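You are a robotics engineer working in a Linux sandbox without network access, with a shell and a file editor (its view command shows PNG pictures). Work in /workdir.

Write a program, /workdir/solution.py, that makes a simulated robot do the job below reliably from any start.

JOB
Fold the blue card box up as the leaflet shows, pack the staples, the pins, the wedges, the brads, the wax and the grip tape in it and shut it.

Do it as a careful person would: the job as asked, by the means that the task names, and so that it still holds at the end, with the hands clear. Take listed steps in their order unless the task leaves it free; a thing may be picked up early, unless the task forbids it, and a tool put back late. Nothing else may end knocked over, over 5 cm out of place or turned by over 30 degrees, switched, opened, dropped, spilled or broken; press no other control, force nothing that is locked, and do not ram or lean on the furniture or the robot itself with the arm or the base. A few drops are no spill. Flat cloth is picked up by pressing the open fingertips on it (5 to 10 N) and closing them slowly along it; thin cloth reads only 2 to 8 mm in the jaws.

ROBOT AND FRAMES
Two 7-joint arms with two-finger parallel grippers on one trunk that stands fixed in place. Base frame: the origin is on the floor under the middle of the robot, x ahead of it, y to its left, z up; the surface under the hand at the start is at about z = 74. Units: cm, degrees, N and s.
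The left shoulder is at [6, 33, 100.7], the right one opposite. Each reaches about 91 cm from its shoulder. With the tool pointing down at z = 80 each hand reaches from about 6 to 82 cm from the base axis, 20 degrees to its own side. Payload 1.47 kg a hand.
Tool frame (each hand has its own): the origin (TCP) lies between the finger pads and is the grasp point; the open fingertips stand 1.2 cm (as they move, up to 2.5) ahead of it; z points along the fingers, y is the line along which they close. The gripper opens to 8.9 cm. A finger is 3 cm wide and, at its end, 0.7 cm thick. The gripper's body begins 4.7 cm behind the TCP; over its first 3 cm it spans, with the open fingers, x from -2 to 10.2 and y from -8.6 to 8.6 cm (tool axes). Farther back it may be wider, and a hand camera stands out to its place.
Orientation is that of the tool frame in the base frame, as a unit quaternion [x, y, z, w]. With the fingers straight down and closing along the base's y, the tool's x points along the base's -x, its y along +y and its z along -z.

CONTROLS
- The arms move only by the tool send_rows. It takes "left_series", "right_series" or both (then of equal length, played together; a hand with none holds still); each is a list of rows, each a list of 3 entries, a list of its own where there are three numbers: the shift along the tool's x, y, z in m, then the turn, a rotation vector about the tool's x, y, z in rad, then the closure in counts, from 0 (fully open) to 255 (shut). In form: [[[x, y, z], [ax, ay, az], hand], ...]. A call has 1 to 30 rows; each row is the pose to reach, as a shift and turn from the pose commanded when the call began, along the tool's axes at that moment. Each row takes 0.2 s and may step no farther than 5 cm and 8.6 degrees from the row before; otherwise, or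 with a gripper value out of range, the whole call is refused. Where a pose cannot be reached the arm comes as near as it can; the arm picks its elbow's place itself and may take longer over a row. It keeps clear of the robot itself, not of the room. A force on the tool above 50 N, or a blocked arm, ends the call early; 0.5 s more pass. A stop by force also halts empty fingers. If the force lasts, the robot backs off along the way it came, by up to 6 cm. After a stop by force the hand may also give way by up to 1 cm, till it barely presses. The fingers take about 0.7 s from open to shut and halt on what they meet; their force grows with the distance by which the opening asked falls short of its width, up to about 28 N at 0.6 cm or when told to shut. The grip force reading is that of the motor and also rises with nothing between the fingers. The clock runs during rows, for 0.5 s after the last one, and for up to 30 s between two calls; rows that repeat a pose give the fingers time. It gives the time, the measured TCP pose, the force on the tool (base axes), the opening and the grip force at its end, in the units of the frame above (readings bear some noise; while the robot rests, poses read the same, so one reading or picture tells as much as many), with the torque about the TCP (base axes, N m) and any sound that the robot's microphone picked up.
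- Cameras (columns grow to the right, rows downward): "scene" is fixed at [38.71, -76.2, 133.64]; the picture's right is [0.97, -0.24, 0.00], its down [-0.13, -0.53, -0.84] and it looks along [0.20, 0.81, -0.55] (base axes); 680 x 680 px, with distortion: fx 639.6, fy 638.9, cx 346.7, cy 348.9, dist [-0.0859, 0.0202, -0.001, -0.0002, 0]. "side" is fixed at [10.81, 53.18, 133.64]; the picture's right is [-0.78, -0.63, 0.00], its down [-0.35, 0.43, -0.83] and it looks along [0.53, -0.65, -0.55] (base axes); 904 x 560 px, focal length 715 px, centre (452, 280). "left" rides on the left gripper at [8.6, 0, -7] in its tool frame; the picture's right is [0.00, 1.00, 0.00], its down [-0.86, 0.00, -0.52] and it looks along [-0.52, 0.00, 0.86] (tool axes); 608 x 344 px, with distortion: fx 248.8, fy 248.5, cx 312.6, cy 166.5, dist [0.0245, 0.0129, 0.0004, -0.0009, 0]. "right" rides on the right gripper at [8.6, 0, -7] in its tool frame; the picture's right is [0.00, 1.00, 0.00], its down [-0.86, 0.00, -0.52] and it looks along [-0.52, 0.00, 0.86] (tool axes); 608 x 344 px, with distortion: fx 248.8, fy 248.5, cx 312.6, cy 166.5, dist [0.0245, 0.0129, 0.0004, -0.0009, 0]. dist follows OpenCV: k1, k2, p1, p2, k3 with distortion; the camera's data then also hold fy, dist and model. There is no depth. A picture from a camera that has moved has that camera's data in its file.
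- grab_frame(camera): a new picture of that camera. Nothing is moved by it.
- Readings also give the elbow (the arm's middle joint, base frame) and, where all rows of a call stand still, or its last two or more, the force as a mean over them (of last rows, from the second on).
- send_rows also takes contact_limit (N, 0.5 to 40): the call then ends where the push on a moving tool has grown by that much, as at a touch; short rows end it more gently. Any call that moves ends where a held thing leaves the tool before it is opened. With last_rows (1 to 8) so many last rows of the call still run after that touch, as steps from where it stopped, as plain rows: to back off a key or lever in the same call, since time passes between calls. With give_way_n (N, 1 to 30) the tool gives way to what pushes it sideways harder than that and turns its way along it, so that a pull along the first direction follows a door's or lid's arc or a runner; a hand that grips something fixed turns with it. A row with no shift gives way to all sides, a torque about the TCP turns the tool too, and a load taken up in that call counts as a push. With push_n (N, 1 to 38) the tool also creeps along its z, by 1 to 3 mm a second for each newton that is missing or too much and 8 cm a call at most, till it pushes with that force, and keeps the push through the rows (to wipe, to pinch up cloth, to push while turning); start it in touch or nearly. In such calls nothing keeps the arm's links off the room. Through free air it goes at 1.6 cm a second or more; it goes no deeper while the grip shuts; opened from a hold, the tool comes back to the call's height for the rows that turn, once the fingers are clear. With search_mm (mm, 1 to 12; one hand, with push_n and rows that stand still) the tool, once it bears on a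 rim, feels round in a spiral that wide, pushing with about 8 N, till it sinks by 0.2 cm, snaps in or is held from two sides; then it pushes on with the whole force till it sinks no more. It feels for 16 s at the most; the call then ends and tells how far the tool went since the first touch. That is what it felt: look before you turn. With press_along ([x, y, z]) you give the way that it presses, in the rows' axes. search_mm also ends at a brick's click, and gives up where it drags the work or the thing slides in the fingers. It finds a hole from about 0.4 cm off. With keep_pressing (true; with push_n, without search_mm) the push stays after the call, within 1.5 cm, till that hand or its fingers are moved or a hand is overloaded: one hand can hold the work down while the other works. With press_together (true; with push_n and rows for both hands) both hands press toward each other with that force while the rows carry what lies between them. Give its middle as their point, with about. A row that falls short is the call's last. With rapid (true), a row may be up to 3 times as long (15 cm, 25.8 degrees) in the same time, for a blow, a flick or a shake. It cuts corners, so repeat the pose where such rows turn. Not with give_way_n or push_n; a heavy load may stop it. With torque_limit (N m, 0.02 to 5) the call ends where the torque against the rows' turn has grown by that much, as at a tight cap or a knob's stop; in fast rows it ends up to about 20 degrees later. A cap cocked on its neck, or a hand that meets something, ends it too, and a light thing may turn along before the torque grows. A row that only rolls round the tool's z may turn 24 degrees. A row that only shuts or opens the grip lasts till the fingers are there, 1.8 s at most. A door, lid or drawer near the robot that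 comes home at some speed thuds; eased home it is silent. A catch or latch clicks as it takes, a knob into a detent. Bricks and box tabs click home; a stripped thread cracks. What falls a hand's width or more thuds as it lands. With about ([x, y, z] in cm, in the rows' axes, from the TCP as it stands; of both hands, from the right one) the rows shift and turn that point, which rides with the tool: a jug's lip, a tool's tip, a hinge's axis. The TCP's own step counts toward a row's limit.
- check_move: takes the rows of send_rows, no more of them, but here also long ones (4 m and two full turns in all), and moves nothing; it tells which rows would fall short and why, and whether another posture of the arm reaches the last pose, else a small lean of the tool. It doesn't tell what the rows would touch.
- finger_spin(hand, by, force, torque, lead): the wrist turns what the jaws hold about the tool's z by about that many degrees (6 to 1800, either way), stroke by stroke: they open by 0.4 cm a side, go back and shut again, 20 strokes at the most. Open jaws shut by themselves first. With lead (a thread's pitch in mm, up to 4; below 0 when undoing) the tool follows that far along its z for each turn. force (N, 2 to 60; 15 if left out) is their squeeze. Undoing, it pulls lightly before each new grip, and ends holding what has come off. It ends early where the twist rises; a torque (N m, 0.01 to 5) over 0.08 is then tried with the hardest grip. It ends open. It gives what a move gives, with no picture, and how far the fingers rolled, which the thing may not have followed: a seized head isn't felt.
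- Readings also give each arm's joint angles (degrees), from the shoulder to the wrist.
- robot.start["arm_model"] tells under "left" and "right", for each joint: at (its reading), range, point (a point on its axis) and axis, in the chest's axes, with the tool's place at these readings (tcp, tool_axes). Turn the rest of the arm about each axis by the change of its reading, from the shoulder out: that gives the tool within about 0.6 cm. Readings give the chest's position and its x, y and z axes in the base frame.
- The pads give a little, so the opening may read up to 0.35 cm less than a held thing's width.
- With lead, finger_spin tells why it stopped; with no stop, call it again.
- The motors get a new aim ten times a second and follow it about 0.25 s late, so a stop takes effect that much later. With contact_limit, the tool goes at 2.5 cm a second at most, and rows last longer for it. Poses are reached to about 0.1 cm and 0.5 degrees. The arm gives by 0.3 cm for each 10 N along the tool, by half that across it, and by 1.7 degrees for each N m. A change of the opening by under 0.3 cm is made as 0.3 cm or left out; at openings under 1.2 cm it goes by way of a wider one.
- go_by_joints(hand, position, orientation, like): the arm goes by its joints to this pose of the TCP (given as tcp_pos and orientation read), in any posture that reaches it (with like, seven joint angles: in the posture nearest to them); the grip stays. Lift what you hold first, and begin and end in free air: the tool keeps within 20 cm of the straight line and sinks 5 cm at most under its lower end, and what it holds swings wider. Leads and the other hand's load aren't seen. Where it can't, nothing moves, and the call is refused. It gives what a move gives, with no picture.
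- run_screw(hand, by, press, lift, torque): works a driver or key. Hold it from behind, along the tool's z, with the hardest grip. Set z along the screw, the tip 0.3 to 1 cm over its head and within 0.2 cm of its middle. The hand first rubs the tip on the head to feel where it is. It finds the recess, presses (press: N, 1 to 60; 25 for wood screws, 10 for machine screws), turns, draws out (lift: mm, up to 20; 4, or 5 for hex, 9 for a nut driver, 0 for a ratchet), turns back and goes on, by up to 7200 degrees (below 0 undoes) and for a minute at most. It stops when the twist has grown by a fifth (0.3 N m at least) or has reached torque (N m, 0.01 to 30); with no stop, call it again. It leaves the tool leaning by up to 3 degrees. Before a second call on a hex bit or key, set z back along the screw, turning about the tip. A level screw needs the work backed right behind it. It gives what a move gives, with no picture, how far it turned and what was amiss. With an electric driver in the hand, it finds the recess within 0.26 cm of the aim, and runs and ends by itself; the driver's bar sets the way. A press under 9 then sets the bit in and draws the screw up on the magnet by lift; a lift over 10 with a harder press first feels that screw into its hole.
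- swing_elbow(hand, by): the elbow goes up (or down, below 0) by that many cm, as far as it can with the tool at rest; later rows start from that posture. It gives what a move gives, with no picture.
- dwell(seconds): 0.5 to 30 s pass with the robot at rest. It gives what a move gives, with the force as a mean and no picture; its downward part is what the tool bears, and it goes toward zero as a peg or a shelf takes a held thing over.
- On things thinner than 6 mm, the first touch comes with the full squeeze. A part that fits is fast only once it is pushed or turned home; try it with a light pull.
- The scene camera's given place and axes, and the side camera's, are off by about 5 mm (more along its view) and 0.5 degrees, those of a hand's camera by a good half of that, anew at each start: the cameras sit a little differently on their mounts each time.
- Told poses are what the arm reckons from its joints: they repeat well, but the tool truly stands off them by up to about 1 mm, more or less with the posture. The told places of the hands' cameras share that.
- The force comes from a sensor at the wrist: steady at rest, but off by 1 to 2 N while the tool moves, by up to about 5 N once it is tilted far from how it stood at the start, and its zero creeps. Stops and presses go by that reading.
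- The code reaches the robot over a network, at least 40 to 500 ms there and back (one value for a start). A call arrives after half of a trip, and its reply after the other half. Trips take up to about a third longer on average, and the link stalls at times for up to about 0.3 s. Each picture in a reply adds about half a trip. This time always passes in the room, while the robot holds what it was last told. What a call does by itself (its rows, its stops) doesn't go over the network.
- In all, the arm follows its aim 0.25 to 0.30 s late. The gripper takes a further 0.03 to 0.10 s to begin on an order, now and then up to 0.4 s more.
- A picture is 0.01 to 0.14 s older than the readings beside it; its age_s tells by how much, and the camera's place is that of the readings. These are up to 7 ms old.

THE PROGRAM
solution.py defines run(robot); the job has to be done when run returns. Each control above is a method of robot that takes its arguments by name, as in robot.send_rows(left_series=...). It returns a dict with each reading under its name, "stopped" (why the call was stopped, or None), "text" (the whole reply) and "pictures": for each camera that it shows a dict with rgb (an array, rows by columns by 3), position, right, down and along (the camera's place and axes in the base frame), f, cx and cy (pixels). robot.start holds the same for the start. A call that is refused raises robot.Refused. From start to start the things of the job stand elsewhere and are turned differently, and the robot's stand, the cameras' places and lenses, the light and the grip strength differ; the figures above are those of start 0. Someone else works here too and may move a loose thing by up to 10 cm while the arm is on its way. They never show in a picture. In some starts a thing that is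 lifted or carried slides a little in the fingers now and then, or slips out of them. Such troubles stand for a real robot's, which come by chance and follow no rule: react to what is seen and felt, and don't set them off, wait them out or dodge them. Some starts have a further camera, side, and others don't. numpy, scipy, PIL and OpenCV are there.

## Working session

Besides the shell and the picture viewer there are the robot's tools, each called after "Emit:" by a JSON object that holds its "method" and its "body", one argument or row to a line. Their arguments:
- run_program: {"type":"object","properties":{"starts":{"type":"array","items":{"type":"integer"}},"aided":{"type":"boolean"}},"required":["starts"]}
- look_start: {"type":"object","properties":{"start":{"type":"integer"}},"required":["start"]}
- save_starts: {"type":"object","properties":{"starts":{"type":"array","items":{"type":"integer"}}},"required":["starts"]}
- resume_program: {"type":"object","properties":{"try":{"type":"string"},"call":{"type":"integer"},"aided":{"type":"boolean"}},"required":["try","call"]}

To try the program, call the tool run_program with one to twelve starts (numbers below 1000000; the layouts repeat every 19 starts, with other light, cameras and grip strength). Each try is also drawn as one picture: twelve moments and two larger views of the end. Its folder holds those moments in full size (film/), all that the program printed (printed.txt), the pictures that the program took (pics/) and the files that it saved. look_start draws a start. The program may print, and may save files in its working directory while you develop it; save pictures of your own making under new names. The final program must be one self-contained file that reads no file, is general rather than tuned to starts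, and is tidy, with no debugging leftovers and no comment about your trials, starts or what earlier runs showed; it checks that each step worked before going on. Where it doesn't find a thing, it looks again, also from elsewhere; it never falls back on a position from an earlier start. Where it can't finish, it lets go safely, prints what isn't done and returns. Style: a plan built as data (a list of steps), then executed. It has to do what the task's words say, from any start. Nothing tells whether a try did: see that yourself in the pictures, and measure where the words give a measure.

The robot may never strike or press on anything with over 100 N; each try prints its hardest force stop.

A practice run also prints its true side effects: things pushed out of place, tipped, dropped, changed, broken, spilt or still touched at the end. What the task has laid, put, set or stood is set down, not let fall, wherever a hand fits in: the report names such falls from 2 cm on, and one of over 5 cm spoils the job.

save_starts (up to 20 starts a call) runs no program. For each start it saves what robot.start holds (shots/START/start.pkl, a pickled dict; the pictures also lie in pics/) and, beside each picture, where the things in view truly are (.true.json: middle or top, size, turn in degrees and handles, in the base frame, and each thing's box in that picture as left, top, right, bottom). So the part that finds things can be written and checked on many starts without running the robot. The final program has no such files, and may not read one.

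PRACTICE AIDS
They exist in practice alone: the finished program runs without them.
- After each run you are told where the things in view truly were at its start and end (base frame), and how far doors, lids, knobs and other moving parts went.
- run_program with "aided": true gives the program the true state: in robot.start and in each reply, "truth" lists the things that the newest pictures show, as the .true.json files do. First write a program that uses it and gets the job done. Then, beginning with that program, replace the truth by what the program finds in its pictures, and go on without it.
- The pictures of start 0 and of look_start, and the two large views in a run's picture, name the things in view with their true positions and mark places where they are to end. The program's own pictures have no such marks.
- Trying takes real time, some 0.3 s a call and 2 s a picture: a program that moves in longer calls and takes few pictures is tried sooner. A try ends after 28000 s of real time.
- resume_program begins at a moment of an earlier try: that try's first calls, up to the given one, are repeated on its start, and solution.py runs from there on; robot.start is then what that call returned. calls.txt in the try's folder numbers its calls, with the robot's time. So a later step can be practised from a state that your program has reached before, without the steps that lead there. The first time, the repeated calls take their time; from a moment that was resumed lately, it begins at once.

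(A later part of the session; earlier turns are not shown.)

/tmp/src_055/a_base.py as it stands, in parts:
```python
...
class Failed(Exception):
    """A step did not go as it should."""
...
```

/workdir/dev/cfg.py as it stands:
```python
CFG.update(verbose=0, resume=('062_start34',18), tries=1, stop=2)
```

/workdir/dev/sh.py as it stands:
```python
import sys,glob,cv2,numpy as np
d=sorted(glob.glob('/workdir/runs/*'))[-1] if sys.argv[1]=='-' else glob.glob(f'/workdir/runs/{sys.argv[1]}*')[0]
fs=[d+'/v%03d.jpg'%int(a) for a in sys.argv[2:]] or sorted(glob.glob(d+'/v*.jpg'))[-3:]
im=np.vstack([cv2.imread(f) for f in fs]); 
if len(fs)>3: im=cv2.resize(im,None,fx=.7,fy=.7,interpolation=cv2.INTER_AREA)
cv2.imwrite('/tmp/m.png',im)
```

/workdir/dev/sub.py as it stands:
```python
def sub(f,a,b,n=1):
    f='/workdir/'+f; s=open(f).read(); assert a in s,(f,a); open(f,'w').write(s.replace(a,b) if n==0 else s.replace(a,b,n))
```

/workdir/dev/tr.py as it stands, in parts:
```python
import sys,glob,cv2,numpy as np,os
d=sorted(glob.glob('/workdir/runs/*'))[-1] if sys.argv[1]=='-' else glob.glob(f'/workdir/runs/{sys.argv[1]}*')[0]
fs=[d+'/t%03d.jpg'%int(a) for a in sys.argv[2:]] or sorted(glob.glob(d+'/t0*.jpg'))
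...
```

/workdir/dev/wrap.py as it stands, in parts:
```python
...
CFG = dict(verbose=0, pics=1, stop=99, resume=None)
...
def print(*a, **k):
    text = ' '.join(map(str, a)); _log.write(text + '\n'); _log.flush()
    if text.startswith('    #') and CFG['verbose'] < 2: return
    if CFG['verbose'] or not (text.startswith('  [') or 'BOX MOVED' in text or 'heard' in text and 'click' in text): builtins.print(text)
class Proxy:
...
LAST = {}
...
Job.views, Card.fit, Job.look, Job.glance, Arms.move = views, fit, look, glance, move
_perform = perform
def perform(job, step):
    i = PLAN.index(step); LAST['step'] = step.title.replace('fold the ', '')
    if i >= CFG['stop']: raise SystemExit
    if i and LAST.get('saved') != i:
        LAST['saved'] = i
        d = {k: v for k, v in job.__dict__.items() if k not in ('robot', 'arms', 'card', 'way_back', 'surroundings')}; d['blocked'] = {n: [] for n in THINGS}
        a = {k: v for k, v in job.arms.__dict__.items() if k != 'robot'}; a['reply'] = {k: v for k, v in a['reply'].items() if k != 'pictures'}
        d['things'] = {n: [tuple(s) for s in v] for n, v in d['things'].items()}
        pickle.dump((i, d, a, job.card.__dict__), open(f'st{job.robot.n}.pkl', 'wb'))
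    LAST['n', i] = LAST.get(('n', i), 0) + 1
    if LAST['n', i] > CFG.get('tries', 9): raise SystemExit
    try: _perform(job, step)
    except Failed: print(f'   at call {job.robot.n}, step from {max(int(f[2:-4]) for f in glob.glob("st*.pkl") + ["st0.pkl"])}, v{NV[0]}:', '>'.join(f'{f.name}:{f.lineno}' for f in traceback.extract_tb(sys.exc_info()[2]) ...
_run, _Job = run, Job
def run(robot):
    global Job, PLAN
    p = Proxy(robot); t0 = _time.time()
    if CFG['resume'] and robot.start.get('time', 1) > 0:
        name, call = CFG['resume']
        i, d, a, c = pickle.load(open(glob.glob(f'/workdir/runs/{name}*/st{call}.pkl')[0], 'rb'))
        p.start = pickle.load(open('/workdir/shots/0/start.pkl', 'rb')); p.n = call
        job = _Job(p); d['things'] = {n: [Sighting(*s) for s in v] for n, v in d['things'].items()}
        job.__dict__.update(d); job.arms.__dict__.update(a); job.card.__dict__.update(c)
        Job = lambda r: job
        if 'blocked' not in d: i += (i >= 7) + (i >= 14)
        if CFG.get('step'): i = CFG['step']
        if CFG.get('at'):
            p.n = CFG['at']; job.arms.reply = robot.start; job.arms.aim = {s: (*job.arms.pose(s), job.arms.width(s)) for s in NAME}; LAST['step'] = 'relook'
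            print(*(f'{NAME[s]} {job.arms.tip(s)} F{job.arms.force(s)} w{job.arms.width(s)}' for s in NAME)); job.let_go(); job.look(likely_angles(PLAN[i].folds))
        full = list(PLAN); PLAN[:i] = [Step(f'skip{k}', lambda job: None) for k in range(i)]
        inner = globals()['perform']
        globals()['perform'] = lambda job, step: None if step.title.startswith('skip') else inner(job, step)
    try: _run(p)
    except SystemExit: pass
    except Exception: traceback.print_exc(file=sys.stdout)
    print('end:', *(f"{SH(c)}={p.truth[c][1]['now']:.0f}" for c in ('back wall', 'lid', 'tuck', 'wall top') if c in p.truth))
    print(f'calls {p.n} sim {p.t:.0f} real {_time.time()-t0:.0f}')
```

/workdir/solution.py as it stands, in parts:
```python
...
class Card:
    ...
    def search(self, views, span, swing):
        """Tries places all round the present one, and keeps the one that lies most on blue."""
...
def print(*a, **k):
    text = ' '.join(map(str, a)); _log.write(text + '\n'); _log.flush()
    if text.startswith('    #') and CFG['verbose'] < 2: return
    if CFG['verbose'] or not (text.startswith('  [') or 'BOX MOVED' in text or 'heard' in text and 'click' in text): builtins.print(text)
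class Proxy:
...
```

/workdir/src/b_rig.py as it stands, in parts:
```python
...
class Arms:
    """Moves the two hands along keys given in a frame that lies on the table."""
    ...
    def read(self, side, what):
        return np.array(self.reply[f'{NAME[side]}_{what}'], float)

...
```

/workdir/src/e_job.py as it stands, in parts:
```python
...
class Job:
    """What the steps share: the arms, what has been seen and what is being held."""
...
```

```bash
cd /workdir && cat > /tmp/e.py <<'E'
exec(open('/workdir/dev/sub.py').read())
sub('dev/wrap.py', """_perform = perform
""", """import random
_play = Arms.play
FAULT = {}
COUNTS_ = dict(fold_side=23, fold_ear=10, fold_front_wall=24, fold_inner_wall=23, seat_tabs=8, fold_back_wall=12, fold_wing=10, fold_tuck=12, turn_back=5, pack=14, shut_lid=18)
def play(arms, paths, limits):
    if FAULT.get('in') is not None:
        FAULT['in'] -= 1
        if FAULT['in'] < 0:
            FAULT['in'] = None
            n = len(next(iter(paths.values()))); k = RNG.randrange(n) + 1
            _play(arms, {s: p[:k] for s, p in paths.items()}, limits)
            fr = sys._getframe(1)
            while fr.f_code.co_name not in COUNTS_ and fr.f_code.co_name != 'raise_lid' and fr.f_back: fr = fr.f_back
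            raise Failed(f'INJECTED {fr.f_code.co_name}:{fr.f_lineno} {k}/{n} [{arms.robot.n}]')
    return _play(arms, paths, limits)
Arms.play = play
_check_look = Job.look
def look2(job, *a, **k):
    FAULT['in'] = None
    return _check_look(job, *a, **k)
Job.look = look2
RNG = random.Random()
_perform = perform
""")
sub('dev/wrap.py', """    try: _perform(job, step)
""", """    FAULT['in'] = None
    if CFG.get('faults') and LAST['n', i] == 1 and step.action.__name__ in COUNTS_ and RNG.random() < CFG['faults'].get(step.action.__name__, CFG['faults'][0]):
        FAULT['in'] = RNG.randrange(2, COUNTS_[step.action.__name__])
    try: _perform(job, step)
""")
sub('dev/wrap.py', "    p = Proxy(robot); t0", "    RNG.seed(str(robot.start['left_tcp_pos']) + str(robot.start['pictures']['scene']['position'] if 'scene' in robot.start.get('pictures', {}) else '') + str(CFG.get('seed')))\n    p = Proxy(robot); t0")
sub('dev/wrap.py', """    if text.startswith('    #') and""", """    if ('INJECTED' in text or text.startswith('   at call')) and CFG.get('faults'): return
    if text.startswith('    #') and""")
E
python3 /tmp/e.py; dev/b "verbose=0, faults={0: 0.8, 'pack': 0.25, 'seat_tabs': 0.2, 'shut_lid': 1}"
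```

```text
(no output)
```

Emit:
{"method": "run_program", "body": {
  "starts": [53,38,41,42,45,48],
  "aided": true
}}

```text
start 53: the program ran to its end; ended at 1114 s after 485 calls; force stops 0; side effects: none; picture: runs/068_start53/film.png
truly, at the start (base frame, cm): blue card box middle [40.5, -7.7, 74.1], turned -67.0 degrees; staples middle [43.8, 12.5, 74.9], turned 149.0 degrees; blue card box inside top [40.6, -7.6, 74.3], turned -67.0 degrees; wedges middle [54.2, 16.8, 74.9], turned -71.0 degrees; brads middle [59.8, -25.0, 74.9], turned 114.0 degrees; wax middle [41.3, -29.6, 74.9], turned -53.0 degrees; grip tape middle [32.5, 16.5, 74.9], turned -76.0 degrees; cap nut middle [54.0, -42.5, 75.0], turned -90.0 degrees; stop collar middle [45.5, -43.0, 74.6], turned -90.0 degrees; rubber buffer middle [53.5, -49.5, 74.5], turned -90.0 degrees; blue card box left back ear middle [44.7, 6.1, 74.1], turned to 0.0 degrees (shut 90.0, open 0.0); blue card box left lid wing middle [53.6, 8.7, 74.1], turned to 0.0 degrees (shut 90.0, open 0.0); brass ferrule middle [38.5, -49.5, 74.4], turned -90.0 degrees; blue card box left side middle [36.2, 2.5, 74.1], turned to 0.0 degrees (shut 90.0, open 0.0); blue card box back wall middle [49.1, -4.1, 74.1], turned to -0.0 degrees (shut 90.0, open 0.0); blue card box lid middle [57.2, -0.7, 74.1], turned to -0.0 degrees (shut 90.0, open 0.0)
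truly, at the end (base frame, cm): blue card box middle [41.1, -9.1, 74.1], turned -69.0 degrees; staples middle [43.8, 12.5, 74.9], turned 149.0 degrees; blue card box inside top [41.3, -9.0, 74.3], turned -69.0 degrees; pins middle [30.2, -37.8, 74.9], turned -112.0 degrees; wedges middle [54.2, 16.8, 74.9], turned -71.0 degrees; brads middle [59.8, -25.0, 74.9], turned 114.0 degrees; wax middle [41.3, -29.6, 74.9], turned -53.0 degrees; grip tape middle [32.5, 16.5, 74.9], turned -76.0 degrees; blue card box right lid wing middle [58.2, -13.3, 80.3], turned to 1.4 degrees (shut 90.0, open 0.0); blue card box left lid wing middle [51.2, 5.4, 80.2], turned to 0.1 degrees (shut 90.0, open 0.0); blue card box left side middle [38.1, -0.9, 76.6], turned to 88.9 degrees (shut 90.0, open 0.0); blue card box right side middle [44.2, -17.2, 76.6], turned to 88.6 degrees (shut 90.0, open 0.0); blue card box right back ear middle [50.4, -12.2, 76.6], turned to 68.0 degrees (shut 90.0, open 0.0); blue card box left back ear middle [45.3, -1.1, 76.6], turned to 87.2 degrees (shut 90.0, open 0.0); blue card box left front ear middle [32.9, -6.0, 76.6], turned to 89.6 degrees (shut 90.0, open 0.0); blue card box right front ear middle [37.0, -16.8, 76.6], turned to 89.6 degrees (shut 90.0, open 0.0)
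truly, parts that move: blue card box left back ear turns from 90 (shut) to 0 (open) degrees: 0 at the start, -12.1 to 158 on the way, 87.2 at the end; blue card box left lid wing turns from 90 (shut) to 0 (open) degrees: 0 at the start, 0 to 0.1 on the way, 0.1 at the end; blue card box left side turns from 90 (shut) to 0 (open) degrees: 0 at the start, 0 to 140.3 on the way, 88.9 at the end; blue card box back wall turns from 90 (shut) to 0 (open) degrees: -0 at the start, -0.4 to 1.4 on the way, -0 at the end; blue card box lid turns from 90 (shut) to 0 (open) degrees: -0 at the start, -0.1 to 0.1 on the way, 0 at the end; blue card box right side turns from 90 (shut) to 0 (open) degrees: 0 at the start, 0 to 139.6 on the way, 88.6 at the end; blue card box right front ear turns from 90 (shut) to 0 (open) degrees: -0 at the start, -10.7 to 152.8 on the way, 89.6 at the end; blue card box right back ear turns from 90 (shut) to 0 (open) degrees: 0 at the start, -10.6 to 127.6 on the way, 68 at the end
Trouble in "fold the left side up": the card does not give
   reach[261] left hand out of reach, approached as far as the arm can row 13 (row 13: the arm would meet the other arm; short by 0.4 cm and 0.0 degrees) [83.4, 25.3, -8.9, 112.1, -38.7, 55.1, 34.8] [7.9, 31.2, 17.8, 111.7, 14.6, 49.3, -8.1]
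Trouble in "fold the front wall up": left hand out of reach, approached as far as the arm can
   reach[262] left hand out of reach, approached as far as the arm can row 1 (row 1: the arm would meet the other arm; short by 1.4 cm and 3.0 degrees) [83.4, 25.3, -8.9, 112.1, -38.7, 55.1, 34.8] [7.9, 31.2, 17.8, 111.7, 14.6, 49.3, -8.1]
Trouble in letting go: left hand out of reach, approached as far as the arm can
   reach[366] left hand out of reach, approached as far as the arm can row 9 (row 9: the arm would meet the other arm; short by 1.4 cm and 0.0 degrees) [61.1, 11.1, -8.0, 117.2, 1.8, 51.6, 165.5] [23.8, 21.8, 1.1, 123.8, -0.9, 34.2, 2.2]
Trouble in letting go: left hand out of reach, approached as far as the arm can
Trouble in "fold the back wall up": the fingers have not closed on the card
Trouble in "fold the back wall up": the fingers have not closed on the card
Trouble in "fold the back wall up": the fingers have not closed on the card
Trouble in "fold the back wall up": the fingers have not closed on the card
Not done: fold the back wall up; fold the left wing in; fold the right wing in; fold the tuck in; turn the box back; press the tabs home again; pack the staples; pack the pins; pack the wedges; pack the brads; pack the wax; pack the grip tape; shut the lid
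end: bw=-0 lid=0 tuck=0 wt=73
calls 485 sim 1112 real 1120

start 38: the program ran to its end; ended at 2054 s after 1029 calls; force stops 0; side effects: none; picture: runs/068_start38/film.png
truly, at the start (base frame, cm): blue card box middle [51.8, -9.8, 74.1], turned -82.0 degrees; staples middle [46.5, 16.9, 74.9], turned 155.0 degrees; blue card box inside top [52.0, -9.8, 74.3], turned -82.0 degrees; pins middle [55.9, -28.4, 74.9], turned 24.0 degrees; wedges middle [54.8, 11.3, 74.9], turned -66.0 degrees; brads middle [67.8, -27.7, 74.9], turned -109.0 degrees; wax middle [36.3, 7.8, 74.9], turned -33.0 degrees; grip tape middle [68.8, 13.6, 74.9], turned -176.0 degrees; leather grip middle [47.5, -43.0, 74.9], turned -90.0 degrees; stop collar middle [55.5, -43.0, 74.6], turned -90.0 degrees; blue card box right side middle [53.4, -20.7, 74.1], turned to 0.0 degrees (shut 90.0, open 0.0); blue card box right front ear middle [44.0, -22.1, 74.1], turned to -0.0 degrees (shut 90.0, open 0.0); cap nut middle [64.0, -42.5, 75.0], turned -90.0 degrees; blue card box right back ear middle [62.6, -19.4, 74.1], turned to 0.0 degrees (shut 90.0, open 0.0); brass ferrule middle [48.5, -49.5, 74.4], turned -90.0 degrees; rubber buffer middle [63.5, -49.5, 74.5], turned -90.0 degrees
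truly, at the end (base frame, cm): blue card box middle [58.0, -14.9, 74.1], turned -61.0 degrees; staples middle [58.2, -8.9, 75.2], turned -151.0 degrees; blue card box inside top [58.1, -14.8, 74.3], turned -61.0 degrees; pins middle [63.6, -17.6, 75.2], turned 29.0 degrees; wedges middle [54.8, 11.3, 74.9], turned -66.0 degrees; brads middle [75.0, -27.2, 74.9], turned -117.0 degrees; wax middle [36.3, 7.8, 74.9], turned -33.0 degrees; grip tape middle [68.8, 13.6, 74.9], turned -176.0 degrees; blue card box right lid wing middle [74.7, -15.3, 83.0], turned to 78.3 degrees (shut 90.0, open 0.0); blue card box left lid wing middle [66.5, -0.6, 83.0], turned to 88.2 degrees (shut 90.0, open 0.0); blue card box right side middle [62.2, -22.5, 76.6], turned to 88.8 degrees (shut 90.0, open 0.0); blue card box left side middle [53.7, -7.3, 76.6], turned to 88.9 degrees (shut 90.0, open 0.0); blue card box right back ear middle [66.7, -16.9, 76.6], turned to 87.5 degrees (shut 90.0, open 0.0); blue card box left back ear middle [60.6, -6.5, 76.6], turned to 93.5 degrees (shut 90.0, open 0.0); blue card box right front ear middle [55.0, -23.2, 76.6], turned to 89.6 degrees (shut 90.0, open 0.0); blue card box lid middle [71.4, -7.4, 81.5], turned to 2.6 degrees (shut 90.0, open 0.0)
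truly, parts that move: blue card box right side turns from 90 (shut) to 0 (open) degrees: 0 at the start, 0 to 141.2 on the way, 88.8 at the end; blue card box right front ear turns from 90 (shut) to 0 (open) degrees: -0 at the start, -13.8 to 152.5 on the way, 89.6 at the end; blue card box right back ear turns from 90 (shut) to 0 (open) degrees: 0 at the start, -13.8 to 158.7 on the way, 87.5 at the end; blue card box wall top turns from 90 (shut) to 0 (open) degrees: -0 at the start, -0 to 84.4 on the way, 83.2 at the end; blue card box front wall turns from 90 (shut) to 0 (open) degrees: -0 at the start, -0.2 to 91.4 on the way, 89.4 at the end; blue card box inner wall turns from 90 (shut) to 0 (open) degrees: 0 at the start, 0 to 126.6 on the way, 95.8 at the end; blue card box left side turns from 90 (shut) to 0 (open) degrees: 0 at the start, 0 to 140.1 on the way, 88.9 at the end; blue card box left front ear turns from 90 (shut) to 0 (open) degrees: -0 at the start, -11.7 to 154.3 on the way, 89.6 at the end
   brads moved in calls 396..397 by [7.2 0.5 0. ]
Trouble in "pack the pins": the pins cannot be found
Trouble in "pack the pins": something is in the way to the pins
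Trouble in "pack the pins": the pins cannot be found
Trouble in "pack the pins": something is in the way to the pins
Not done: pack the pins; pack the wedges; pack the brads; pack the wax; pack the grip tape; shut the lid
end: bw=39 lid=3 tuck=55 wt=83
calls 1029 sim 2052 real 1870

start 41: the program ran to its end; ended at 1188 s after 604 calls; force stops 1, the hardest at 50 N; side effects: none; picture: runs/068_start41/film.png
truly, at the start (base frame, cm): blue card box middle [45.9, -11.0, 74.1], turned -123.0 degrees; staples middle [31.6, 6.2, 74.9], turned -73.0 degrees; blue card box inside top [46.1, -11.1, 74.3], turned -123.0 degrees; pins middle [35.4, -32.6, 74.9], turned 95.0 degrees; wedges middle [54.2, 9.2, 74.9], turned 93.0 degrees; brads middle [62.7, -38.6, 74.9], turned -114.0 degrees; wax middle [32.0, -40.6, 74.9], turned -112.0 degrees; grip tape middle [47.3, 12.3, 74.9], turned -91.0 degrees; leather grip middle [42.5, -48.0, 74.9], turned -90.0 degrees; stop collar middle [50.5, -48.0, 74.6], turned -90.0 degrees; blue card box left front ear middle [43.9, 3.4, 74.1], turned to -0.0 degrees (shut 90.0, open 0.0); brass ferrule middle [43.5, -54.5, 74.4], turned -90.0 degrees; cap nut middle [59.0, -47.5, 75.0], turned -90.0 degrees; blue card box left side middle [51.9, -1.7, 74.1], turned to 0.0 degrees (shut 90.0, open 0.0); blue card box front wall middle [38.1, -6.0, 74.1], turned to -0.0 degrees (shut 90.0, open 0.0); rubber buffer middle [58.5, -54.5, 74.5], turned -90.0 degrees
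truly, at the end (base frame, cm): blue card box middle [38.8, -9.6, 74.1], turned -82.0 degrees; staples middle [31.6, 6.2, 74.9], turned -73.0 degrees; blue card box inside top [39.0, -9.5, 74.3], turned -82.0 degrees; pins middle [35.4, -32.6, 74.9], turned 95.0 degrees; wedges middle [54.2, 9.2, 74.9], turned 93.0 degrees; brads middle [62.7, -38.6, 74.9], turned -114.0 degrees; wax middle [32.0, -40.6, 74.9], turned -112.0 degrees; grip tape middle [47.3, 12.3, 74.9], turned -91.0 degrees; blue card box left lid wing middle [52.5, 1.3, 82.5], turned to 65.3 degrees (shut 90.0, open 0.0); blue card box right lid wing middle [54.6, -15.8, 82.7], turned to 89.3 degrees (shut 90.0, open 0.0); blue card box right side middle [40.0, -18.5, 76.5], turned to 82.0 degrees (shut 90.0, open 0.0); blue card box left side middle [37.6, -0.7, 76.5], turned to 82.7 degrees (shut 90.0, open 0.0); blue card box right back ear middle [46.4, -14.9, 76.9], turned to 85.3 degrees (shut 90.0, open 0.0); blue card box left back ear middle [44.6, -2.5, 76.9], turned to 86.9 degrees (shut 90.0, open 0.0); blue card box right front ear middle [32.8, -16.5, 76.9], turned to 84.3 degrees (shut 90.0, open 0.0); blue card box left front ear middle [31.3, -4.5, 76.9], turned to 86.0 degrees (shut 90.0, open 0.0)
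truly, parts that move: blue card box left front ear turns from 90 (shut) to 0 (open) degrees: -0 at the start, -11.1 to 155.1 on the way, 86 at the end; blue card box left side turns from 90 (shut) to 0 (open) degrees: 0 at the start, 0 to 139.9 on the way, 82.7 at the end; blue card box front wall turns from 90 (shut) to 0 (open) degrees: -0 at the start, -0.2 to 92.1 on the way, 19.4 at the end; blue card box right lid wing turns from 90 (shut) to 0 (open) degrees: 0 at the start, 0 to 162.7 on the way, 89.3 at the end; blue card box right side turns from 90 (shut) to 0 (open) degrees: 0 at the start, 0 to 140.5 on the way, 82 at the end; blue card box right back ear turns from 90 (shut) to 0 (open) degrees: 0 at the start, -12.4 to 157.3 on the way, 85.3 at the end; blue card box right front ear turns from 90 (shut) to 0 (open) degrees: -0 at the start, -12.4 to 153.6 on the way, 84.3 at the end; blue card box back wall turns from 90 (shut) to 0 (open) degrees: -0 at the start, -0.4 to 84.4 on the way, 44.6 at the end
 ?[528 t=1086 v21] tuck in: q=0.60 err(0.1,0.2,-1) at(35,-12,1) bw=44 tuck=54/55 ls=90/85 lbe=89/88 lw=64/65 rs=90/85 rbe=87/86 rw=97/90
Trouble in "turn the box back": the fingers have not closed on the card
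 ?[553 t=1115 v22] turn the box back: q=0.10 err(-9.6,-13.0,-1) at(35,-12,1) wt=90/-2 iw=90/7 bw=44 tuck=54 ls=90/60 lbe=89/87 lw=64 rs=90/82 rbe=87 rw=97
   glance v23 q=0.34 d= [ 1.08  0.91 -5.12]
Trouble in "turn the box back": the box has been moved
 ?[563 t=1129 v24] turn the box back: q=0.61 err(0.0,0.3,-1) at(36,-11,2) bw=37 tuck=54 ls=90/68 lfe=90/73 lbe=84/87 lw=65/65 rs=90/82 rfe=90/85 rbe=85/85 rw=94/89
Trouble in "turn the box back": stopped in row 4 (left hand): the force on the tool passed its limit at 50 N (the readings are from after the stop); the commanded pose is now the measured one
Trouble in "turn the box back": the fingers have not closed on the card
Trouble in "turn the box back": the fingers have not closed on the card
Not done: turn the box back; press the tabs home again; pack the staples; pack the pins; pack the wedges; pack the brads; pack the wax; pack the grip tape; shut the lid
end: bw=45 lid=0 tuck=55 wt=20
calls 604 sim 1187 real 1318

start 42: the program ran to its end; ended at 1417 s after 634 calls; force stops 0; side effects: none; picture: runs/068_start42/film.png
truly, at the start (base frame, cm): blue card box middle [41.7, 2.9, 74.1], turned -74.0 degrees; staples middle [35.1, 25.6, 74.9], turned 101.0 degrees; blue card box inside top [41.9, 2.9, 74.3], turned -74.0 degrees; pins middle [52.0, -25.7, 74.9], turned 119.0 degrees; wedges middle [46.5, 24.6, 74.9], turned -19.0 degrees; brads middle [38.2, -18.6, 74.9], turned -156.0 degrees; wax middle [47.5, -18.3, 74.9], turned -165.0 degrees; grip tape middle [57.3, 25.2, 74.9], turned -128.0 degrees; blue card box left back ear middle [47.6, 16.0, 74.1], turned to 0.0 degrees (shut 90.0, open 0.0); blue card box left side middle [38.7, 13.5, 74.1], turned to 0.0 degrees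 (shut 90.0, open 0.0); blue card box left lid wing middle [56.7, 17.5, 74.1], turned to 0.0 degrees (shut 90.0, open 0.0); blue card box left front ear middle [29.6, 10.9, 74.1], turned to -0.0 degrees (shut 90.0, open 0.0); blue card box back wall middle [50.7, 5.4, 74.1], turned to -0.0 degrees (shut 90.0, open 0.0); blue card box lid middle [59.2, 7.8, 74.1], turned to -0.0 degrees (shut 90.0, open 0.0); blue card box front wall middle [32.7, 0.3, 74.1], turned to -0.0 degrees (shut 90.0, open 0.0); blue card box right front ear middle [35.6, -10.3, 74.1], turned to -0.0 degrees (shut 90.0, open 0.0)
truly, at the end (base frame, cm): blue card box middle [44.8, 7.0, 74.1], turned -73.0 degrees; staples middle [46.7, 12.9, 75.2], turned -163.0 degrees; blue card box inside top [45.0, 7.0, 74.3], turned -73.0 degrees; pins middle [52.0, -25.7, 74.9], turned 119.0 degrees; wedges middle [46.5, 24.6, 74.9], turned -19.0 degrees; brads middle [38.2, -18.6, 74.9], turned -156.0 degrees; wax middle [47.5, -18.3, 74.9], turned -165.0 degrees; grip tape middle [57.3, 25.2, 74.9], turned -128.0 degrees; blue card box right lid wing middle [60.8, 3.4, 83.2], turned to 93.9 degrees (shut 90.0, open 0.0); blue card box left lid wing middle [56.1, 18.9, 83.2], turned to 93.5 degrees (shut 90.0, open 0.0); blue card box left side middle [42.3, 15.2, 76.6], turned to 91.6 degrees (shut 90.0, open 0.0); blue card box right side middle [47.3, -1.3, 76.6], turned to 89.0 degrees (shut 90.0, open 0.0); blue card box right back ear middle [52.9, 3.2, 76.6], turned to 89.2 degrees (shut 90.0, open 0.0); blue card box left back ear middle [49.4, 14.6, 76.5], turned to 88.0 degrees (shut 90.0, open 0.0); blue card box left front ear middle [36.8, 10.5, 76.5], turned to 89.6 degrees (shut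 90.0, open 0.0); blue card box right front ear middle [40.2, -0.5, 76.6], turned to 89.6 degrees (shut 90.0, open 0.0)
truly, parts that move: blue card box left back ear turns from 90 (shut) to 0 (open) degrees: 0 at the start, -12.7 to 158.7 on the way, 88 at the end; blue card box left side turns from 90 (shut) to 0 (open) degrees: 0 at the start, 0 to 140.6 on the way, 91.6 at the end; blue card box left lid wing turns from 90 (shut) to 0 (open) degrees: 0 at the start, 0 to 165.4 on the way, 93.5 at the end; blue card box left front ear turns from 90 (shut) to 0 (open) degrees: -0 at the start, -12.7 to 152.5 on the way, 89.6 at the end; blue card box back wall turns from 90 (shut) to 0 (open) degrees: -0 at the start, -0.1 to 85 on the way, 42 at the end; blue card box lid turns from 90 (shut) to 0 (open) degrees: -0 at the start, -0.4 to 10.9 on the way, -0.1 at the end; blue card box front wall turns from 90 (shut) to 0 (open) degrees: -0 at the start, -0.1 to 90.7 on the way, 89.4 at the end; blue card box right front ear turns from 90 (shut) to 0 (open) degrees: -0 at the start, -20.1 to 153.6 on the way, 89.6 at the end
 ?[445 t=1028 v19] right wing in: q=0.40 err(0.8,-0.1,1) at(45,6,-1) bw=42/82 lid=0/8 lbe=91/89 lw=96/94 rbe=90/89 rw=1/94
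Trouble in "fold the right wing in": the box cannot be made out
Trouble in "pack the staples": the fingers do not get round the staples
Trouble in "pack the staples": the fingers do not get round the staples
Trouble in "pack the staples": the fingers do not get round the staples
Trouble in "pack the staples": something is in the way to the staples
Not done: pack the staples; pack the pins; pack the wedges; pack the brads; pack the wax; pack the grip tape; shut the lid
end: bw=42 lid=-0 tuck=55 wt=84
calls 634 sim 1415 real 1438

start 45: the program ran to its end; ended at 1376 s after 735 calls; force stops 0; side effects: none; picture: runs/068_start45/film.png
truly, at the start (base frame, cm): blue card box middle [40.9, -9.5, 74.1], turned -94.0 degrees; staples middle [35.0, 12.5, 74.9], turned 109.0 degrees; blue card box inside top [41.1, -9.5, 74.3], turned -94.0 degrees; pins middle [30.9, -24.8, 74.9], turned 15.0 degrees; wedges middle [60.0, 12.6, 74.9], turned 8.0 degrees; brads middle [52.1, -29.8, 74.9], turned 0.0 degrees; wax middle [39.0, -32.3, 74.9], turned 71.0 degrees; grip tape middle [49.4, 10.6, 74.9], turned 59.0 degrees; blue card box right side middle [40.1, -20.5, 74.1], turned to 0.0 degrees (shut 90.0, open 0.0); blue card box right back ear middle [49.4, -21.1, 74.1], turned to 0.0 degrees (shut 90.0, open 0.0); blue card box right front ear middle [30.7, -19.8, 74.1], turned to -0.0 degrees (shut 90.0, open 0.0); blue card box left back ear middle [51.0, 0.9, 74.1], turned to 0.0 degrees (shut 90.0, open 0.0); blue card box left side middle [41.7, 1.6, 74.1], turned to 0.0 degrees (shut 90.0, open 0.0); leather grip middle [42.5, -43.0, 74.9], turned -90.0 degrees; blue card box right lid wing middle [58.6, -20.8, 74.1], turned to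 0.0 degrees (shut 90.0, open 0.0); stop collar middle [50.5, -43.0, 74.6], turned -90.0 degrees
truly, at the end (base frame, cm): blue card box middle [41.4, -9.9, 74.1], turned -91.0 degrees; staples middle [44.5, -4.4, 75.2], turned 178.0 degrees; blue card box inside top [41.5, -9.9, 74.3], turned -91.0 degrees; wedges middle [39.1, -4.3, 75.2], turned 178.0 degrees; brads middle [39.2, -14.9, 75.2], turned -1.0 degrees; grip tape middle [38.9, -9.6, 75.2], turned 89.0 degrees; blue card box left lid wing middle [42.0, -1.7, 77.1], turned to 88.9 degrees (shut 90.0, open 0.0); blue card box right lid wing middle [41.6, -18.1, 77.1], turned to 89.9 degrees (shut 90.0, open 0.0); blue card box left side middle [41.6, -1.2, 76.6], turned to 89.3 degrees (shut 90.0, open 0.0); blue card box right side middle [41.2, -18.6, 76.6], turned to 89.3 degrees (shut 90.0, open 0.0); blue card box left back ear middle [48.1, -4.1, 76.6], turned to 89.4 degrees (shut 90.0, open 0.0); blue card box right back ear middle [47.8, -16.0, 76.6], turned to 89.4 degrees (shut 90.0, open 0.0); blue card box lid middle [42.1, -9.9, 78.9], turned to 92.8 degrees (shut 90.0, open 0.0); blue card box left front ear middle [34.9, -4.0, 76.6], turned to 89.6 degrees (shut 90.0, open 0.0); blue card box back wall middle [48.4, -10.1, 76.6], turned to 87.8 degrees (shut 90.0, open 0.0); blue card box wall top middle [34.8, -9.7, 79.0], turned to 86.2 degrees (shut 90.0, open 0.0)
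truly, parts that move: blue card box right side turns from 90 (shut) to 0 (open) degrees: 0 at the start, 0 to 138.2 on the way, 89.3 at the end; blue card box right back ear turns from 90 (shut) to 0 (open) degrees: 0 at the start, -7.6 to 157.3 on the way, 89.4 at the end; blue card box right front ear turns from 90 (shut) to 0 (open) degrees: -0 at the start, -7.7 to 152.2 on the way, 89.6 at the end; blue card box left back ear turns from 90 (shut) to 0 (open) degrees: 0 at the start, -2.8 to 161.1 on the way, 89.4 at the end; blue card box left side turns from 90 (shut) to 0 (open) degrees: 0 at the start, 0 to 136.1 on the way, 89.3 at the end; blue card box right lid wing turns from 90 (shut) to 0 (open) degrees: 0 at the start, 0 to 161.4 on the way, 89.9 at the end; blue card box back wall turns from 90 (shut) to 0 (open) degrees: -0 at the start, -0.2 to 90.5 on the way, 87.8 at the end; blue card box front wall turns from 90 (shut) to 0 (open) degrees: -0 at the start, -0.2 to 91.1 on the way, 89.5 at the end
Trouble in "pack the wax": the fingers do not get round the wax
Trouble in "pack the wax": the fingers do not get round the wax
The box is folded, packed and shut.
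end: bw=88 lid=93 tuck=86 wt=86
calls 735 sim 1375 real 1368

start 48: the program ran to its end; ended at 657 s after 327 calls; force stops 0; side effects: none; picture: runs/068_start48/film.png
truly, at the start (base frame, cm): blue card box middle [48.3, 9.0, 74.1], turned -68.0 degrees; staples middle [30.4, 21.2, 74.9], turned -40.0 degrees; blue card box inside top [48.5, 9.0, 74.3], turned -68.0 degrees; pins middle [35.9, -21.2, 74.9], turned -138.0 degrees; wedges middle [40.1, 30.5, 74.9], turned 95.0 degrees; brads middle [53.3, -20.1, 74.9], turned 127.0 degrees; wax middle [62.5, -5.1, 74.9], turned 82.0 degrees; grip tape middle [32.8, 30.3, 74.9], turned -119.0 degrees; blue card box right front ear middle [43.6, -4.8, 74.1], turned to -0.0 degrees (shut 90.0, open 0.0); blue card box inner wall middle [34.6, 3.5, 74.1], turned to 0.0 degrees (shut 90.0, open 0.0); blue card box wall top middle [37.1, 4.5, 74.1], turned to 0.0 degrees (shut 90.0, open 0.0); blue card box front wall middle [39.7, 5.5, 74.1], turned to -0.0 degrees (shut 90.0, open 0.0); blue card box left side middle [44.2, 19.2, 74.1], turned to -0.0 degrees (shut 90.0, open 0.0); blue card box right side middle [52.4, -1.3, 74.1], turned to 0.0 degrees (shut 90.0, open 0.0); blue card box left front ear middle [35.4, 15.7, 74.1], turned to -0.0 degrees (shut 90.0, open 0.0); blue card box left back ear middle [52.8, 22.7, 74.2], turned to 0.0 degrees (shut 90.0, open 0.0)
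truly, at the end (base frame, cm): blue card box middle [49.3, 9.8, 74.1], turned -68.0 degrees; staples middle [30.4, 21.2, 74.9], turned -40.0 degrees; blue card box inside top [49.5, 9.9, 74.3], turned -68.0 degrees; pins middle [35.9, -21.2, 74.9], turned -138.0 degrees; wedges middle [40.1, 30.5, 74.9], turned 95.0 degrees; brads middle [53.3, -20.1, 74.9], turned 127.0 degrees; wax middle [62.5, -5.1, 74.9], turned 82.0 degrees; grip tape middle [32.8, 30.3, 74.9], turned -119.0 degrees; blue card box right side middle [52.7, 1.5, 76.6], turned to 83.6 degrees (shut 90.0, open 0.0); blue card box left side middle [46.0, 18.1, 76.5], turned to 82.8 degrees (shut 90.0, open 0.0); blue card box right back ear middle [61.3, 5.0, 76.5], turned to -0.7 degrees (shut 90.0, open 0.0); blue card box left back ear middle [54.6, 21.6, 76.5], turned to -0.5 degrees (shut 90.0, open 0.0); blue card box left front ear middle [40.7, 12.9, 76.9], turned to 84.8 degrees (shut 90.0, open 0.0); blue card box right front ear middle [44.8, 1.4, 76.9], turned to 75.2 degrees (shut 90.0, open 0.0); blue card box back wall middle [58.0, 13.3, 74.2], turned to 0.2 degrees (shut 90.0, open 0.0); blue card box right lid wing middle [70.2, 7.4, 74.2], turned to 0.1 degrees (shut 90.0, open 0.0)
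truly, parts that move: blue card box right front ear turns from 90 (shut) to 0 (open) degrees: -0 at the start, -14 to 143.8 on the way, 75.2 at the end; blue card box inner wall turns from 90 (shut) to 0 (open) degrees: 0 at the start, 0 to 63 on the way, 30.8 at the end; blue card box wall top turns from 90 (shut) to 0 (open) degrees: 0 at the start, 0 to 10.8 on the way, 1.1 at the end; blue card box front wall turns from 90 (shut) to 0 (open) degrees: -0 at the start, -0.1 to 6.5 on the way, 0.1 at the end; blue card box left side turns from 90 (shut) to 0 (open) degrees: -0 at the start, -0 to 139.8 on the way, 82.8 at the end; blue card box right side turns from 90 (shut) to 0 (open) degrees: 0 at the start, 0 to 141.1 on the way, 83.6 at the end; blue card box left front ear turns from 90 (shut) to 0 (open) degrees: -0 at the start, -10.9 to 154 on the way, 84.8 at the end; blue card box left back ear turns from 90 (shut) to 0 (open) degrees: 0 at the start, -10.9 to 0.1 on the way, -0.5 at the end
Trouble in "fold the front wall up": the card has slipped off the finger
Trouble in "fold the front wall up": the edge of the card is not felt
Trouble in "fold the front wall up": the edge of the card is not felt
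Trouble in "fold the front wall up": the edge of the card is not felt
Not done: fold the front wall up; fold the inner wall in; press the tabs home; fold the left back ear in; fold the right back ear in; fold the back wall up; fold the left wing in; fold the right wing in; fold the tuck in; turn the box back; press the tabs home again; pack the staples; pack the pins; pack the wedges; pack the brads; pack the wax; pack the grip tape; shut the lid
end: bw=0 lid=-1 wt=1
calls 327 sim 656 real 697
```

```bash
cd /workdir && cat > dev/faults.py <<'E'
import sys,glob,re
for d in sorted(glob.glob(f'/workdir/runs/{sys.argv[1]}*')):
    src=open(d+'/solution.py').read().split('\n'); print(d[14:]); out=[]; last=None
    L=[l.rstrip() for l in open(d+'/log.txt') if not l.startswith('    #')]
    for i,l in enumerate(L):
        m=re.search(r'INJECTED (\w+):(\d+) (\S+) \[(\d+)\]',l)
        if m:
            j=i+1; step=re.search(r'"(.*)"',l).group(1); ev=[]
            while j<len(L) and 'INJECTED' not in L[j]:
                if 'Trouble' in L[j]: ev.append('T:'+L[j].split(': ',1)[1][:32])
                if 'BOX MOVED' in L[j] and 'raise' not in l: ev.append('MOVED'+L[j][L[j].rindex('['):].replace('  ',' '))
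                k=re.match(r' .\[(\d+) t=\d+ (v\d+)\] (.*?): q=(\S+) (.*)',L[j])
                if k:
                    if k.group(3) not in step: break
                    ev.append(k.group(2)+' '+re.sub(r'err\S+ ','',k.group(5))[:int(sys.argv[2]) if len(sys.argv)>2 else 0])
                j+=1
            if any(e[0]=='T' for e in ev) or len(sys.argv)>3: print(' ',step[5:].replace('the ',''),m.group(4),m.group(3),src[int(m.group(2))-1].strip()[:60],'=>',' | '.join(ev))
            else: out.append(f'{m.group(1)}:{m.group(2)}')
    print('  ok:',*out)
E
python3 dev/faults.py 068 12
```

```text
068_start38
  pins 640 3/3 arms.move({s: raised(arms.key(s), 4.5)}, step=1.5) => v28 at(56,-11,31 | T:the pins cannot be found | v29 at(56,-12,31 | T:something is in the way to the p | v30 at(57,-13,30 | T:the pins cannot be found | v31 at(57,-14,30 | T:something is in the way to the p | v32 at(58,-15,29
  ok: fold_side:837 fold_side:837 fold_ear:861 fold_ear:861 fold_front_wall:904 fold_inner_wall:932 fold_ear:867 fold_ear:871 raise_lid:1011 fold_wing:1059 raise_lid:1002 turn_back:1093 pack:1226
068_start41
  tuck in 476 5/5 job.pinch(s, on_tuck(90, 0), 0.4) => MOVED[-1.3 0.1 0.  0. ] | MOVED[-8.5 -1.2 -0.1 10. ] | v20 at(37,-12,2) | MOVED[-0.8 0.  3.7 0. ] | MOVED[-1.2 0. -3.7 0. ] | v21 at(35,-12,1) | MOVED[ 2.9 -0.4 2.4 -3. ] | T:the fingers have not closed on t | MOVED[-0.4 0.4 -3.1 2. ] | MOVED[-6. -0.4 9.2 1. ]Traceback (most recent call last):
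  File "/workdir/dev/faults.py", line 8, in <module>
    j=i+1; step=re.search(r'"(.*)"',l).group(1); ev=[]
                ^^^^^^^^^^^^^^^^^^^^^^^^^^^^
AttributeError: 'NoneType' object has no attribute 'group'
```

```bash
cd /workdir && sed -i "s|step=re.search(r'\"(.\*)\"',l).group(1)|step=(re.search(r'\"(.*)\"',l) or re.search('(go)',l)).group(1)|" dev/faults.py && python3 dev/faults.py 068 0 | tail -n +4 | cut -c1-420; grep -v "^    #" runs/068_start38/log.txt | grep -A3 "BOX MOVED" | cut -c1-160 | head -30
```

```text
068_start41
  tuck in 476 5/5 job.pinch(s, on_tuck(90, 0), 0.4) => MOVED[-1.3 0.1 0.  0. ] | MOVED[-8.5 -1.2 -0.1 10. ] | v20  | MOVED[-0.8 0.  3.7 0. ] | MOVED[-1.2 0. -3.7 0. ] | v21  | MOVED[ 2.9 -0.4 2.4 -3. ] | T:the fingers have not closed on t | MOVED[-0.4 0.4 -3.1 2. ] | MOVED[-6. -0.4 9.2 1. ]
  ok: fold_side:837 fold_side:843 fold_ear:861 fold_ear:868 fold_front_wall:904 fold_ear:871 fold_ear:871 raise_lid:1011 fold_wing:1057 raise_lid:1007 _run_module_as_main:203
068_start42
  right wing in 396 1/5 hold_lid(job, -s) => MOVED[ 1.4 1.2 0. -3. ] | v18  | v19  | T:the box cannot be made out | v20 
  staples 576 3/3 arms.move({s: raised(arms.key(s), 4.5)}, step=1.5) => v26  | T:the fingers do not get round the | v27  | T:the fingers do not get round the | v28  | T:the fingers do not get round the | v29  | T:something is in the way to the s | v30 
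  ok: fold_side:837 fold_ear:868 fold_ear:861 fold_front_wall:904 fold_inner_wall:940 fold_ear:864 fold_ear:865 raise_lid:1016 turn_back:1093
068_start45
  wax 590 1/6 arms.move({s: raised(arms.key(s), 9)._replace(width=7)}, ste => v27  | T:the fingers do not get round the | v28  | T:the fingers do not get round the | v29  | v30 
  ok: fold_side:843 fold_side:837 fold_ear:861 fold_ear:869 fold_inner_wall:940 seat_tabs:967 fold_ear:864 raise_lid:998 fold_wing:1059 seat_tabs:967 shut_lid:1272
068_start48
  front wall up 208 3/5 job.peel(s, X, edge, 75, follow) => v9  | T:the card has slipped off the fin | v10  | T:the edge of the card is not felt | v11  | T:the edge of the card is not felt | v12  | T:the edge of the card is not felt | v13 
  ok: fold_side:837 fold_side:835 fold_ear:861 fold_ear:865
068_start53
  left side up 34 6/6 job.peel(s, -s * Y, edge, 45, follow) => v2  | T:the card does not give | v3  | v4 
  front wall up 227 3/4 job.peel(s, X, edge, 75, follow) => v10  | T:left hand out of reach, approach | T:left hand out of reach, approach | v11 
  right back ear in 364 24/30 arms.move({s: [fingers(12.4, 9.9, 11.5, 2.2), fingers(11.9,  => T:left hand out of reach, approach | MOVED[-2. -0.7 0.  0. ] | v16  | MOVED[-0.4 -0.1 2.1 0. ] | MOVED[ 0.5 0.2 -1.7 0. ]
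  back wall up 390 1/1 job.pinch(s, on_lid_edge(s, 0), 0.4) => v17  | T:the fingers have not closed on t | v18  | T:the fingers have not closed on t | v19  | T:the fingers have not closed on t | v20  | T:the fingers have not closed on t | v21 
  ok: fold_side:837 fold_ear:865 fold_ear:869 fold_inner_wall:948 seat_tabs:967
   BOX MOVED [100] t=211.2 [-0.3  1.2  0.   0. ]
  [105 t=219 v4] right side up: q=0.93 err(0.1,0.1,-0) at(52,-10,8) ls=79/83
  [142 t=311 v5] right side up: q=0.94 err(0.0,0.1,-0) at(52,-10,8) ls=81/83 rs=82/84
   at call 152, step from 142, v5: fold_ear:861>hold_down:686>press:252>shift:242>move:1450>move:196>play:1487
--
   BOX MOVED [365] t=807.6 [-0.4  1.6 -0.1 -2. ]
  [369 t=812 v15] left back ear in: q=0.98 err(0.1,0.1,0) at(53,-8,6) wt=90/81 iw=90/98 lbe=90/94
   at call 383, step from 369, v15: fold_ear:871>lift_off:727>grip:257>move:1450>move:196>play:1487
Trouble in "fold the right back ear in": INJECTED fold_ear:871 2/4 [383]
--
   BOX MOVED [396] t=870.0 [-0.4  0.   2.2  0. ]
   brads moved in calls 396..397 by [7.2 0.5 0. ]
   BOX MOVED [398] t=877.5 [ 0.4  0.  -1.9  0. ]
   at call 402, step from 388, v16: fold_back_wall:1036>raise_lid:1011>pinch:719>move:1450>move:196>play:1487
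Trouble in "fold the back wall up": INJECTED raise_lid:1011 1/1 [402]
  [410 t=903 v17] back wall up: q=0.87 err(0.1,0.2,-0) at(53,-8,6) bw=37 lbe=93/94 rbe=89/88
--
   BOX MOVED [460] t=1032.7 [ 3.  -3.1  0.6  9. ]
  [470 t=1045 v20] right wing in: q=0.89 err(0.1,0.1,0) at(55,-11,21) bw=47 lbe=91/94 lw=94/88 rbe=88/88 rw=84/78
   at call 479, step from 470, v20: fold_tuck:1072>hold_lid:1027>raise_lid:1002>move:1450>move:196>play:1487
Trouble in "fold the tuck in": INJECTED raise_lid:1002 9/17 [479]
--
   BOX MOVED [504] t=1118.7 [  0.   0.   0. -17.]
  [524 t=1160 v22] tuck in: q=0.88 err(0.1,0.1,-1) at(55,-11,4) bw=44 lid=3 tuck=56 lbe=91/94 lw=91/88 rbe=88/88 rw=82/78
   BOX MOVED [532] t=1178.1 [ 0.  0.  0. 11.]
   at call 532, step from 524, v22: turn_back:1093>turn_box:981>move:1450>move:196>play:1487
Trouble in "turn the box back": INJECTED turn_back:1093 11/18 [532]
  [538 t=1186 v23] turn the box back: q=0.90 err(0.1,0.1,0) at(55,-11,15) bw=42 lid=4/3 tuck=55/55 lbe=91/94 lw=90/88 rbe=89/88 rw=82/78
   BOX MOVED [546] t=1203.7 [ 0.1  0.   0.  16. ]
  [552 t=1210 v24] turn the box back: q=0.92 err(0.1,0.1,0) at(56,-11,31) bw=43 tuck=54 lbe=91/94 lw=90/88 rbe=92/88 rw=82/78
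```

```bash
cd /workdir && grep -n "^  \[\|^ ?\[\|Trouble" runs/068_start53/log.txt | tail -13 | cut -c1-170; grep -A12 "^  \[41[0-9]\|^  \[39[0-9]" runs/068_start53/log.txt | grep "#" | head -12 | cut -c1-190; python3 dev/sh.py 068_start53 16 17 18
```

```text
248:Trouble in "fold the right back ear in": INJECTED fold_ear:865 24/30 [364]
251:Trouble in letting go: left hand out of reach, approached as far as the arm can
257:  [376 t=859 v16] right back ear in: q=0.98 err(0.1,0.1,-0) at(41,-9,22) wt=90/80 iw=90/99 lbe=87/88 rbe=68/68
270:Trouble in "fold the back wall up": INJECTED raise_lid:1011 1/1 [390]
275:  [397 t=908 v17] back wall up: q=0.94 err(0.1,0.1,-0) at(41,-9,22) lid=57 lbe=87/87 rbe=67/68
290:Trouble in "fold the back wall up": the fingers have not closed on the card
295:  [419 t=958 v18] back wall up: q=0.96 err(0.1,0.1,0) at(41,-9,21) lid=61 lbe=88/87 rbe=68/68
310:Trouble in "fold the back wall up": the fingers have not closed on the card
315:  [441 t=1010 v19] back wall up: q=0.97 err(0.2,0.1,-0) at(41,-9,21) lid=63 lbe=87/87 rbe=68/68
330:Trouble in "fold the back wall up": the fingers have not closed on the card
335:  [463 t=1062 v20] back wall up: q=0.97 err(0.2,0.2,-0) at(41,-9,21) lid=65 lbe=87/87 rbe=67/68
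350:Trouble in "fold the back wall up": the fingers have not closed on the card
355:  [485 t=1112 v21] back wall up: q=0.96 err(0.2,0.2,-0) at(41,-9,21) lid=65 lbe=87/87 rbe=67/68
    #399 approach:679 l [-6.58  3.47  6.5 ] d[ 0.02 -0.03  0.  ] F[0. 0. 0.] w3.99 g0 r [  3.04 -13.99  17.  ] d[ 0.01  0.05 -0.  ] F[ 0. -0. -0.] w0.00 g23
    #403 pinch:719 l [-6.57  3.48  1.47] d[ 0.03 -0.02 -0.03] F[ 0.  0. -0.] w3.99 g0 r [  3.04 -13.99  17.  ] d[ 0.01  0.05 -0.  ] F[ 0. -0. -0.] w0.00 g23
    #404 pinch:720 l [-6.58  3.5   1.39] d[ 0.02 -0.   -0.11] F[ 0.  0. -0.] w0.94 g28 r [  3.04 -13.99  17.  ] d[ 0.01  0.05 -0.  ] F[ 0. -0. -0.] w0.00 g23
    #405 raise_lid:1000 l [-7.05  3.47  1.49] d[ 0.03 -0.03 -0.08] F[0. 0. 0.] w0.91 g28 r [ 14.44 -18.12  12.99] d[ 0.01  0.03 -0.05] F[-0. -1. -1.] w7.00 g0
    #406 raise_lid:1002 l [-7.05  3.48  1.48] d[ 0.04 -0.02 -0.09] F[ 0.  0. -0.] w0.91 g28 r [ 14.44 -11.24   4.08] d[ 0.01  0.06 -0.01] F[ 0. -1. -1.] w7.00 g0
    #407 raise_lid:1004 l [-6.65  3.48  1.41] d[-0.05 -0.02 -0.09] F[-0.  1.  1.] w0.91 g27 r [ 11.56 -11.11   6.87] d[-0.02  0.   -0.01] F[ 0. -1. -1.] w7.03 g0
    #408 raise_lid:1006 l [-6.6   3.47  1.41] d[ 0.   -0.03 -0.09] F[-1. -0.  0.] w0.94 g28 r [  3.29 -11.07  10.22] d[ 0.02  0.04 -0.01] F[ 1. -1. -1.] w4.79 g0
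    #409 raise_lid:1007 l [-6.59  3.47  1.41] d[ 0.01 -0.03 -0.09] F[0. 0. 0.] w0.91 g28 r [ 4.59 -4.8  16.4 ] d[-0.01 -0.    0.  ] F[ 0. -1. -0.] w4.76 g0
    #410 raise_lid:1010 l [-6.59  3.47  1.41] d[ 0.01 -0.03 -0.09] F[0. 0. 0.] w0.91 g28 r [ 6.86 -4.75 16.4 ] d[-0.04  0.05 -0.  ] F[ 0. -1. -0.] w0.00 g23
    #411 pinch:719 l [-6.59  3.47  1.41] d[ 0.01 -0.03 -0.09] F[0. 0. 0.] w0.91 g28 r [ 6.86 -4.75 16.4 ] d[-0.04  0.05  0.  ] F[ 0. -1. -0.] w0.00 g22
    #421 approach:679 l [-6.58  3.55  6.54] d[0.02 0.05 0.04] F[0. 0. 0.] w3.99 g0 r [  3.06 -13.9   17.  ] d[ 0.02  0.03 -0.  ] F[ 0. -0.  0.] w0.00 g22
    #425 pinch:719 l [-6.62  3.49  1.51] d[-0.02 -0.01  0.01] F[0. 0. 0.] w3.99 g0 r [  3.06 -13.9   17.01] d[0.02 0.03 0.01] F[ 0. -0.  0.] w0.00 g22
```

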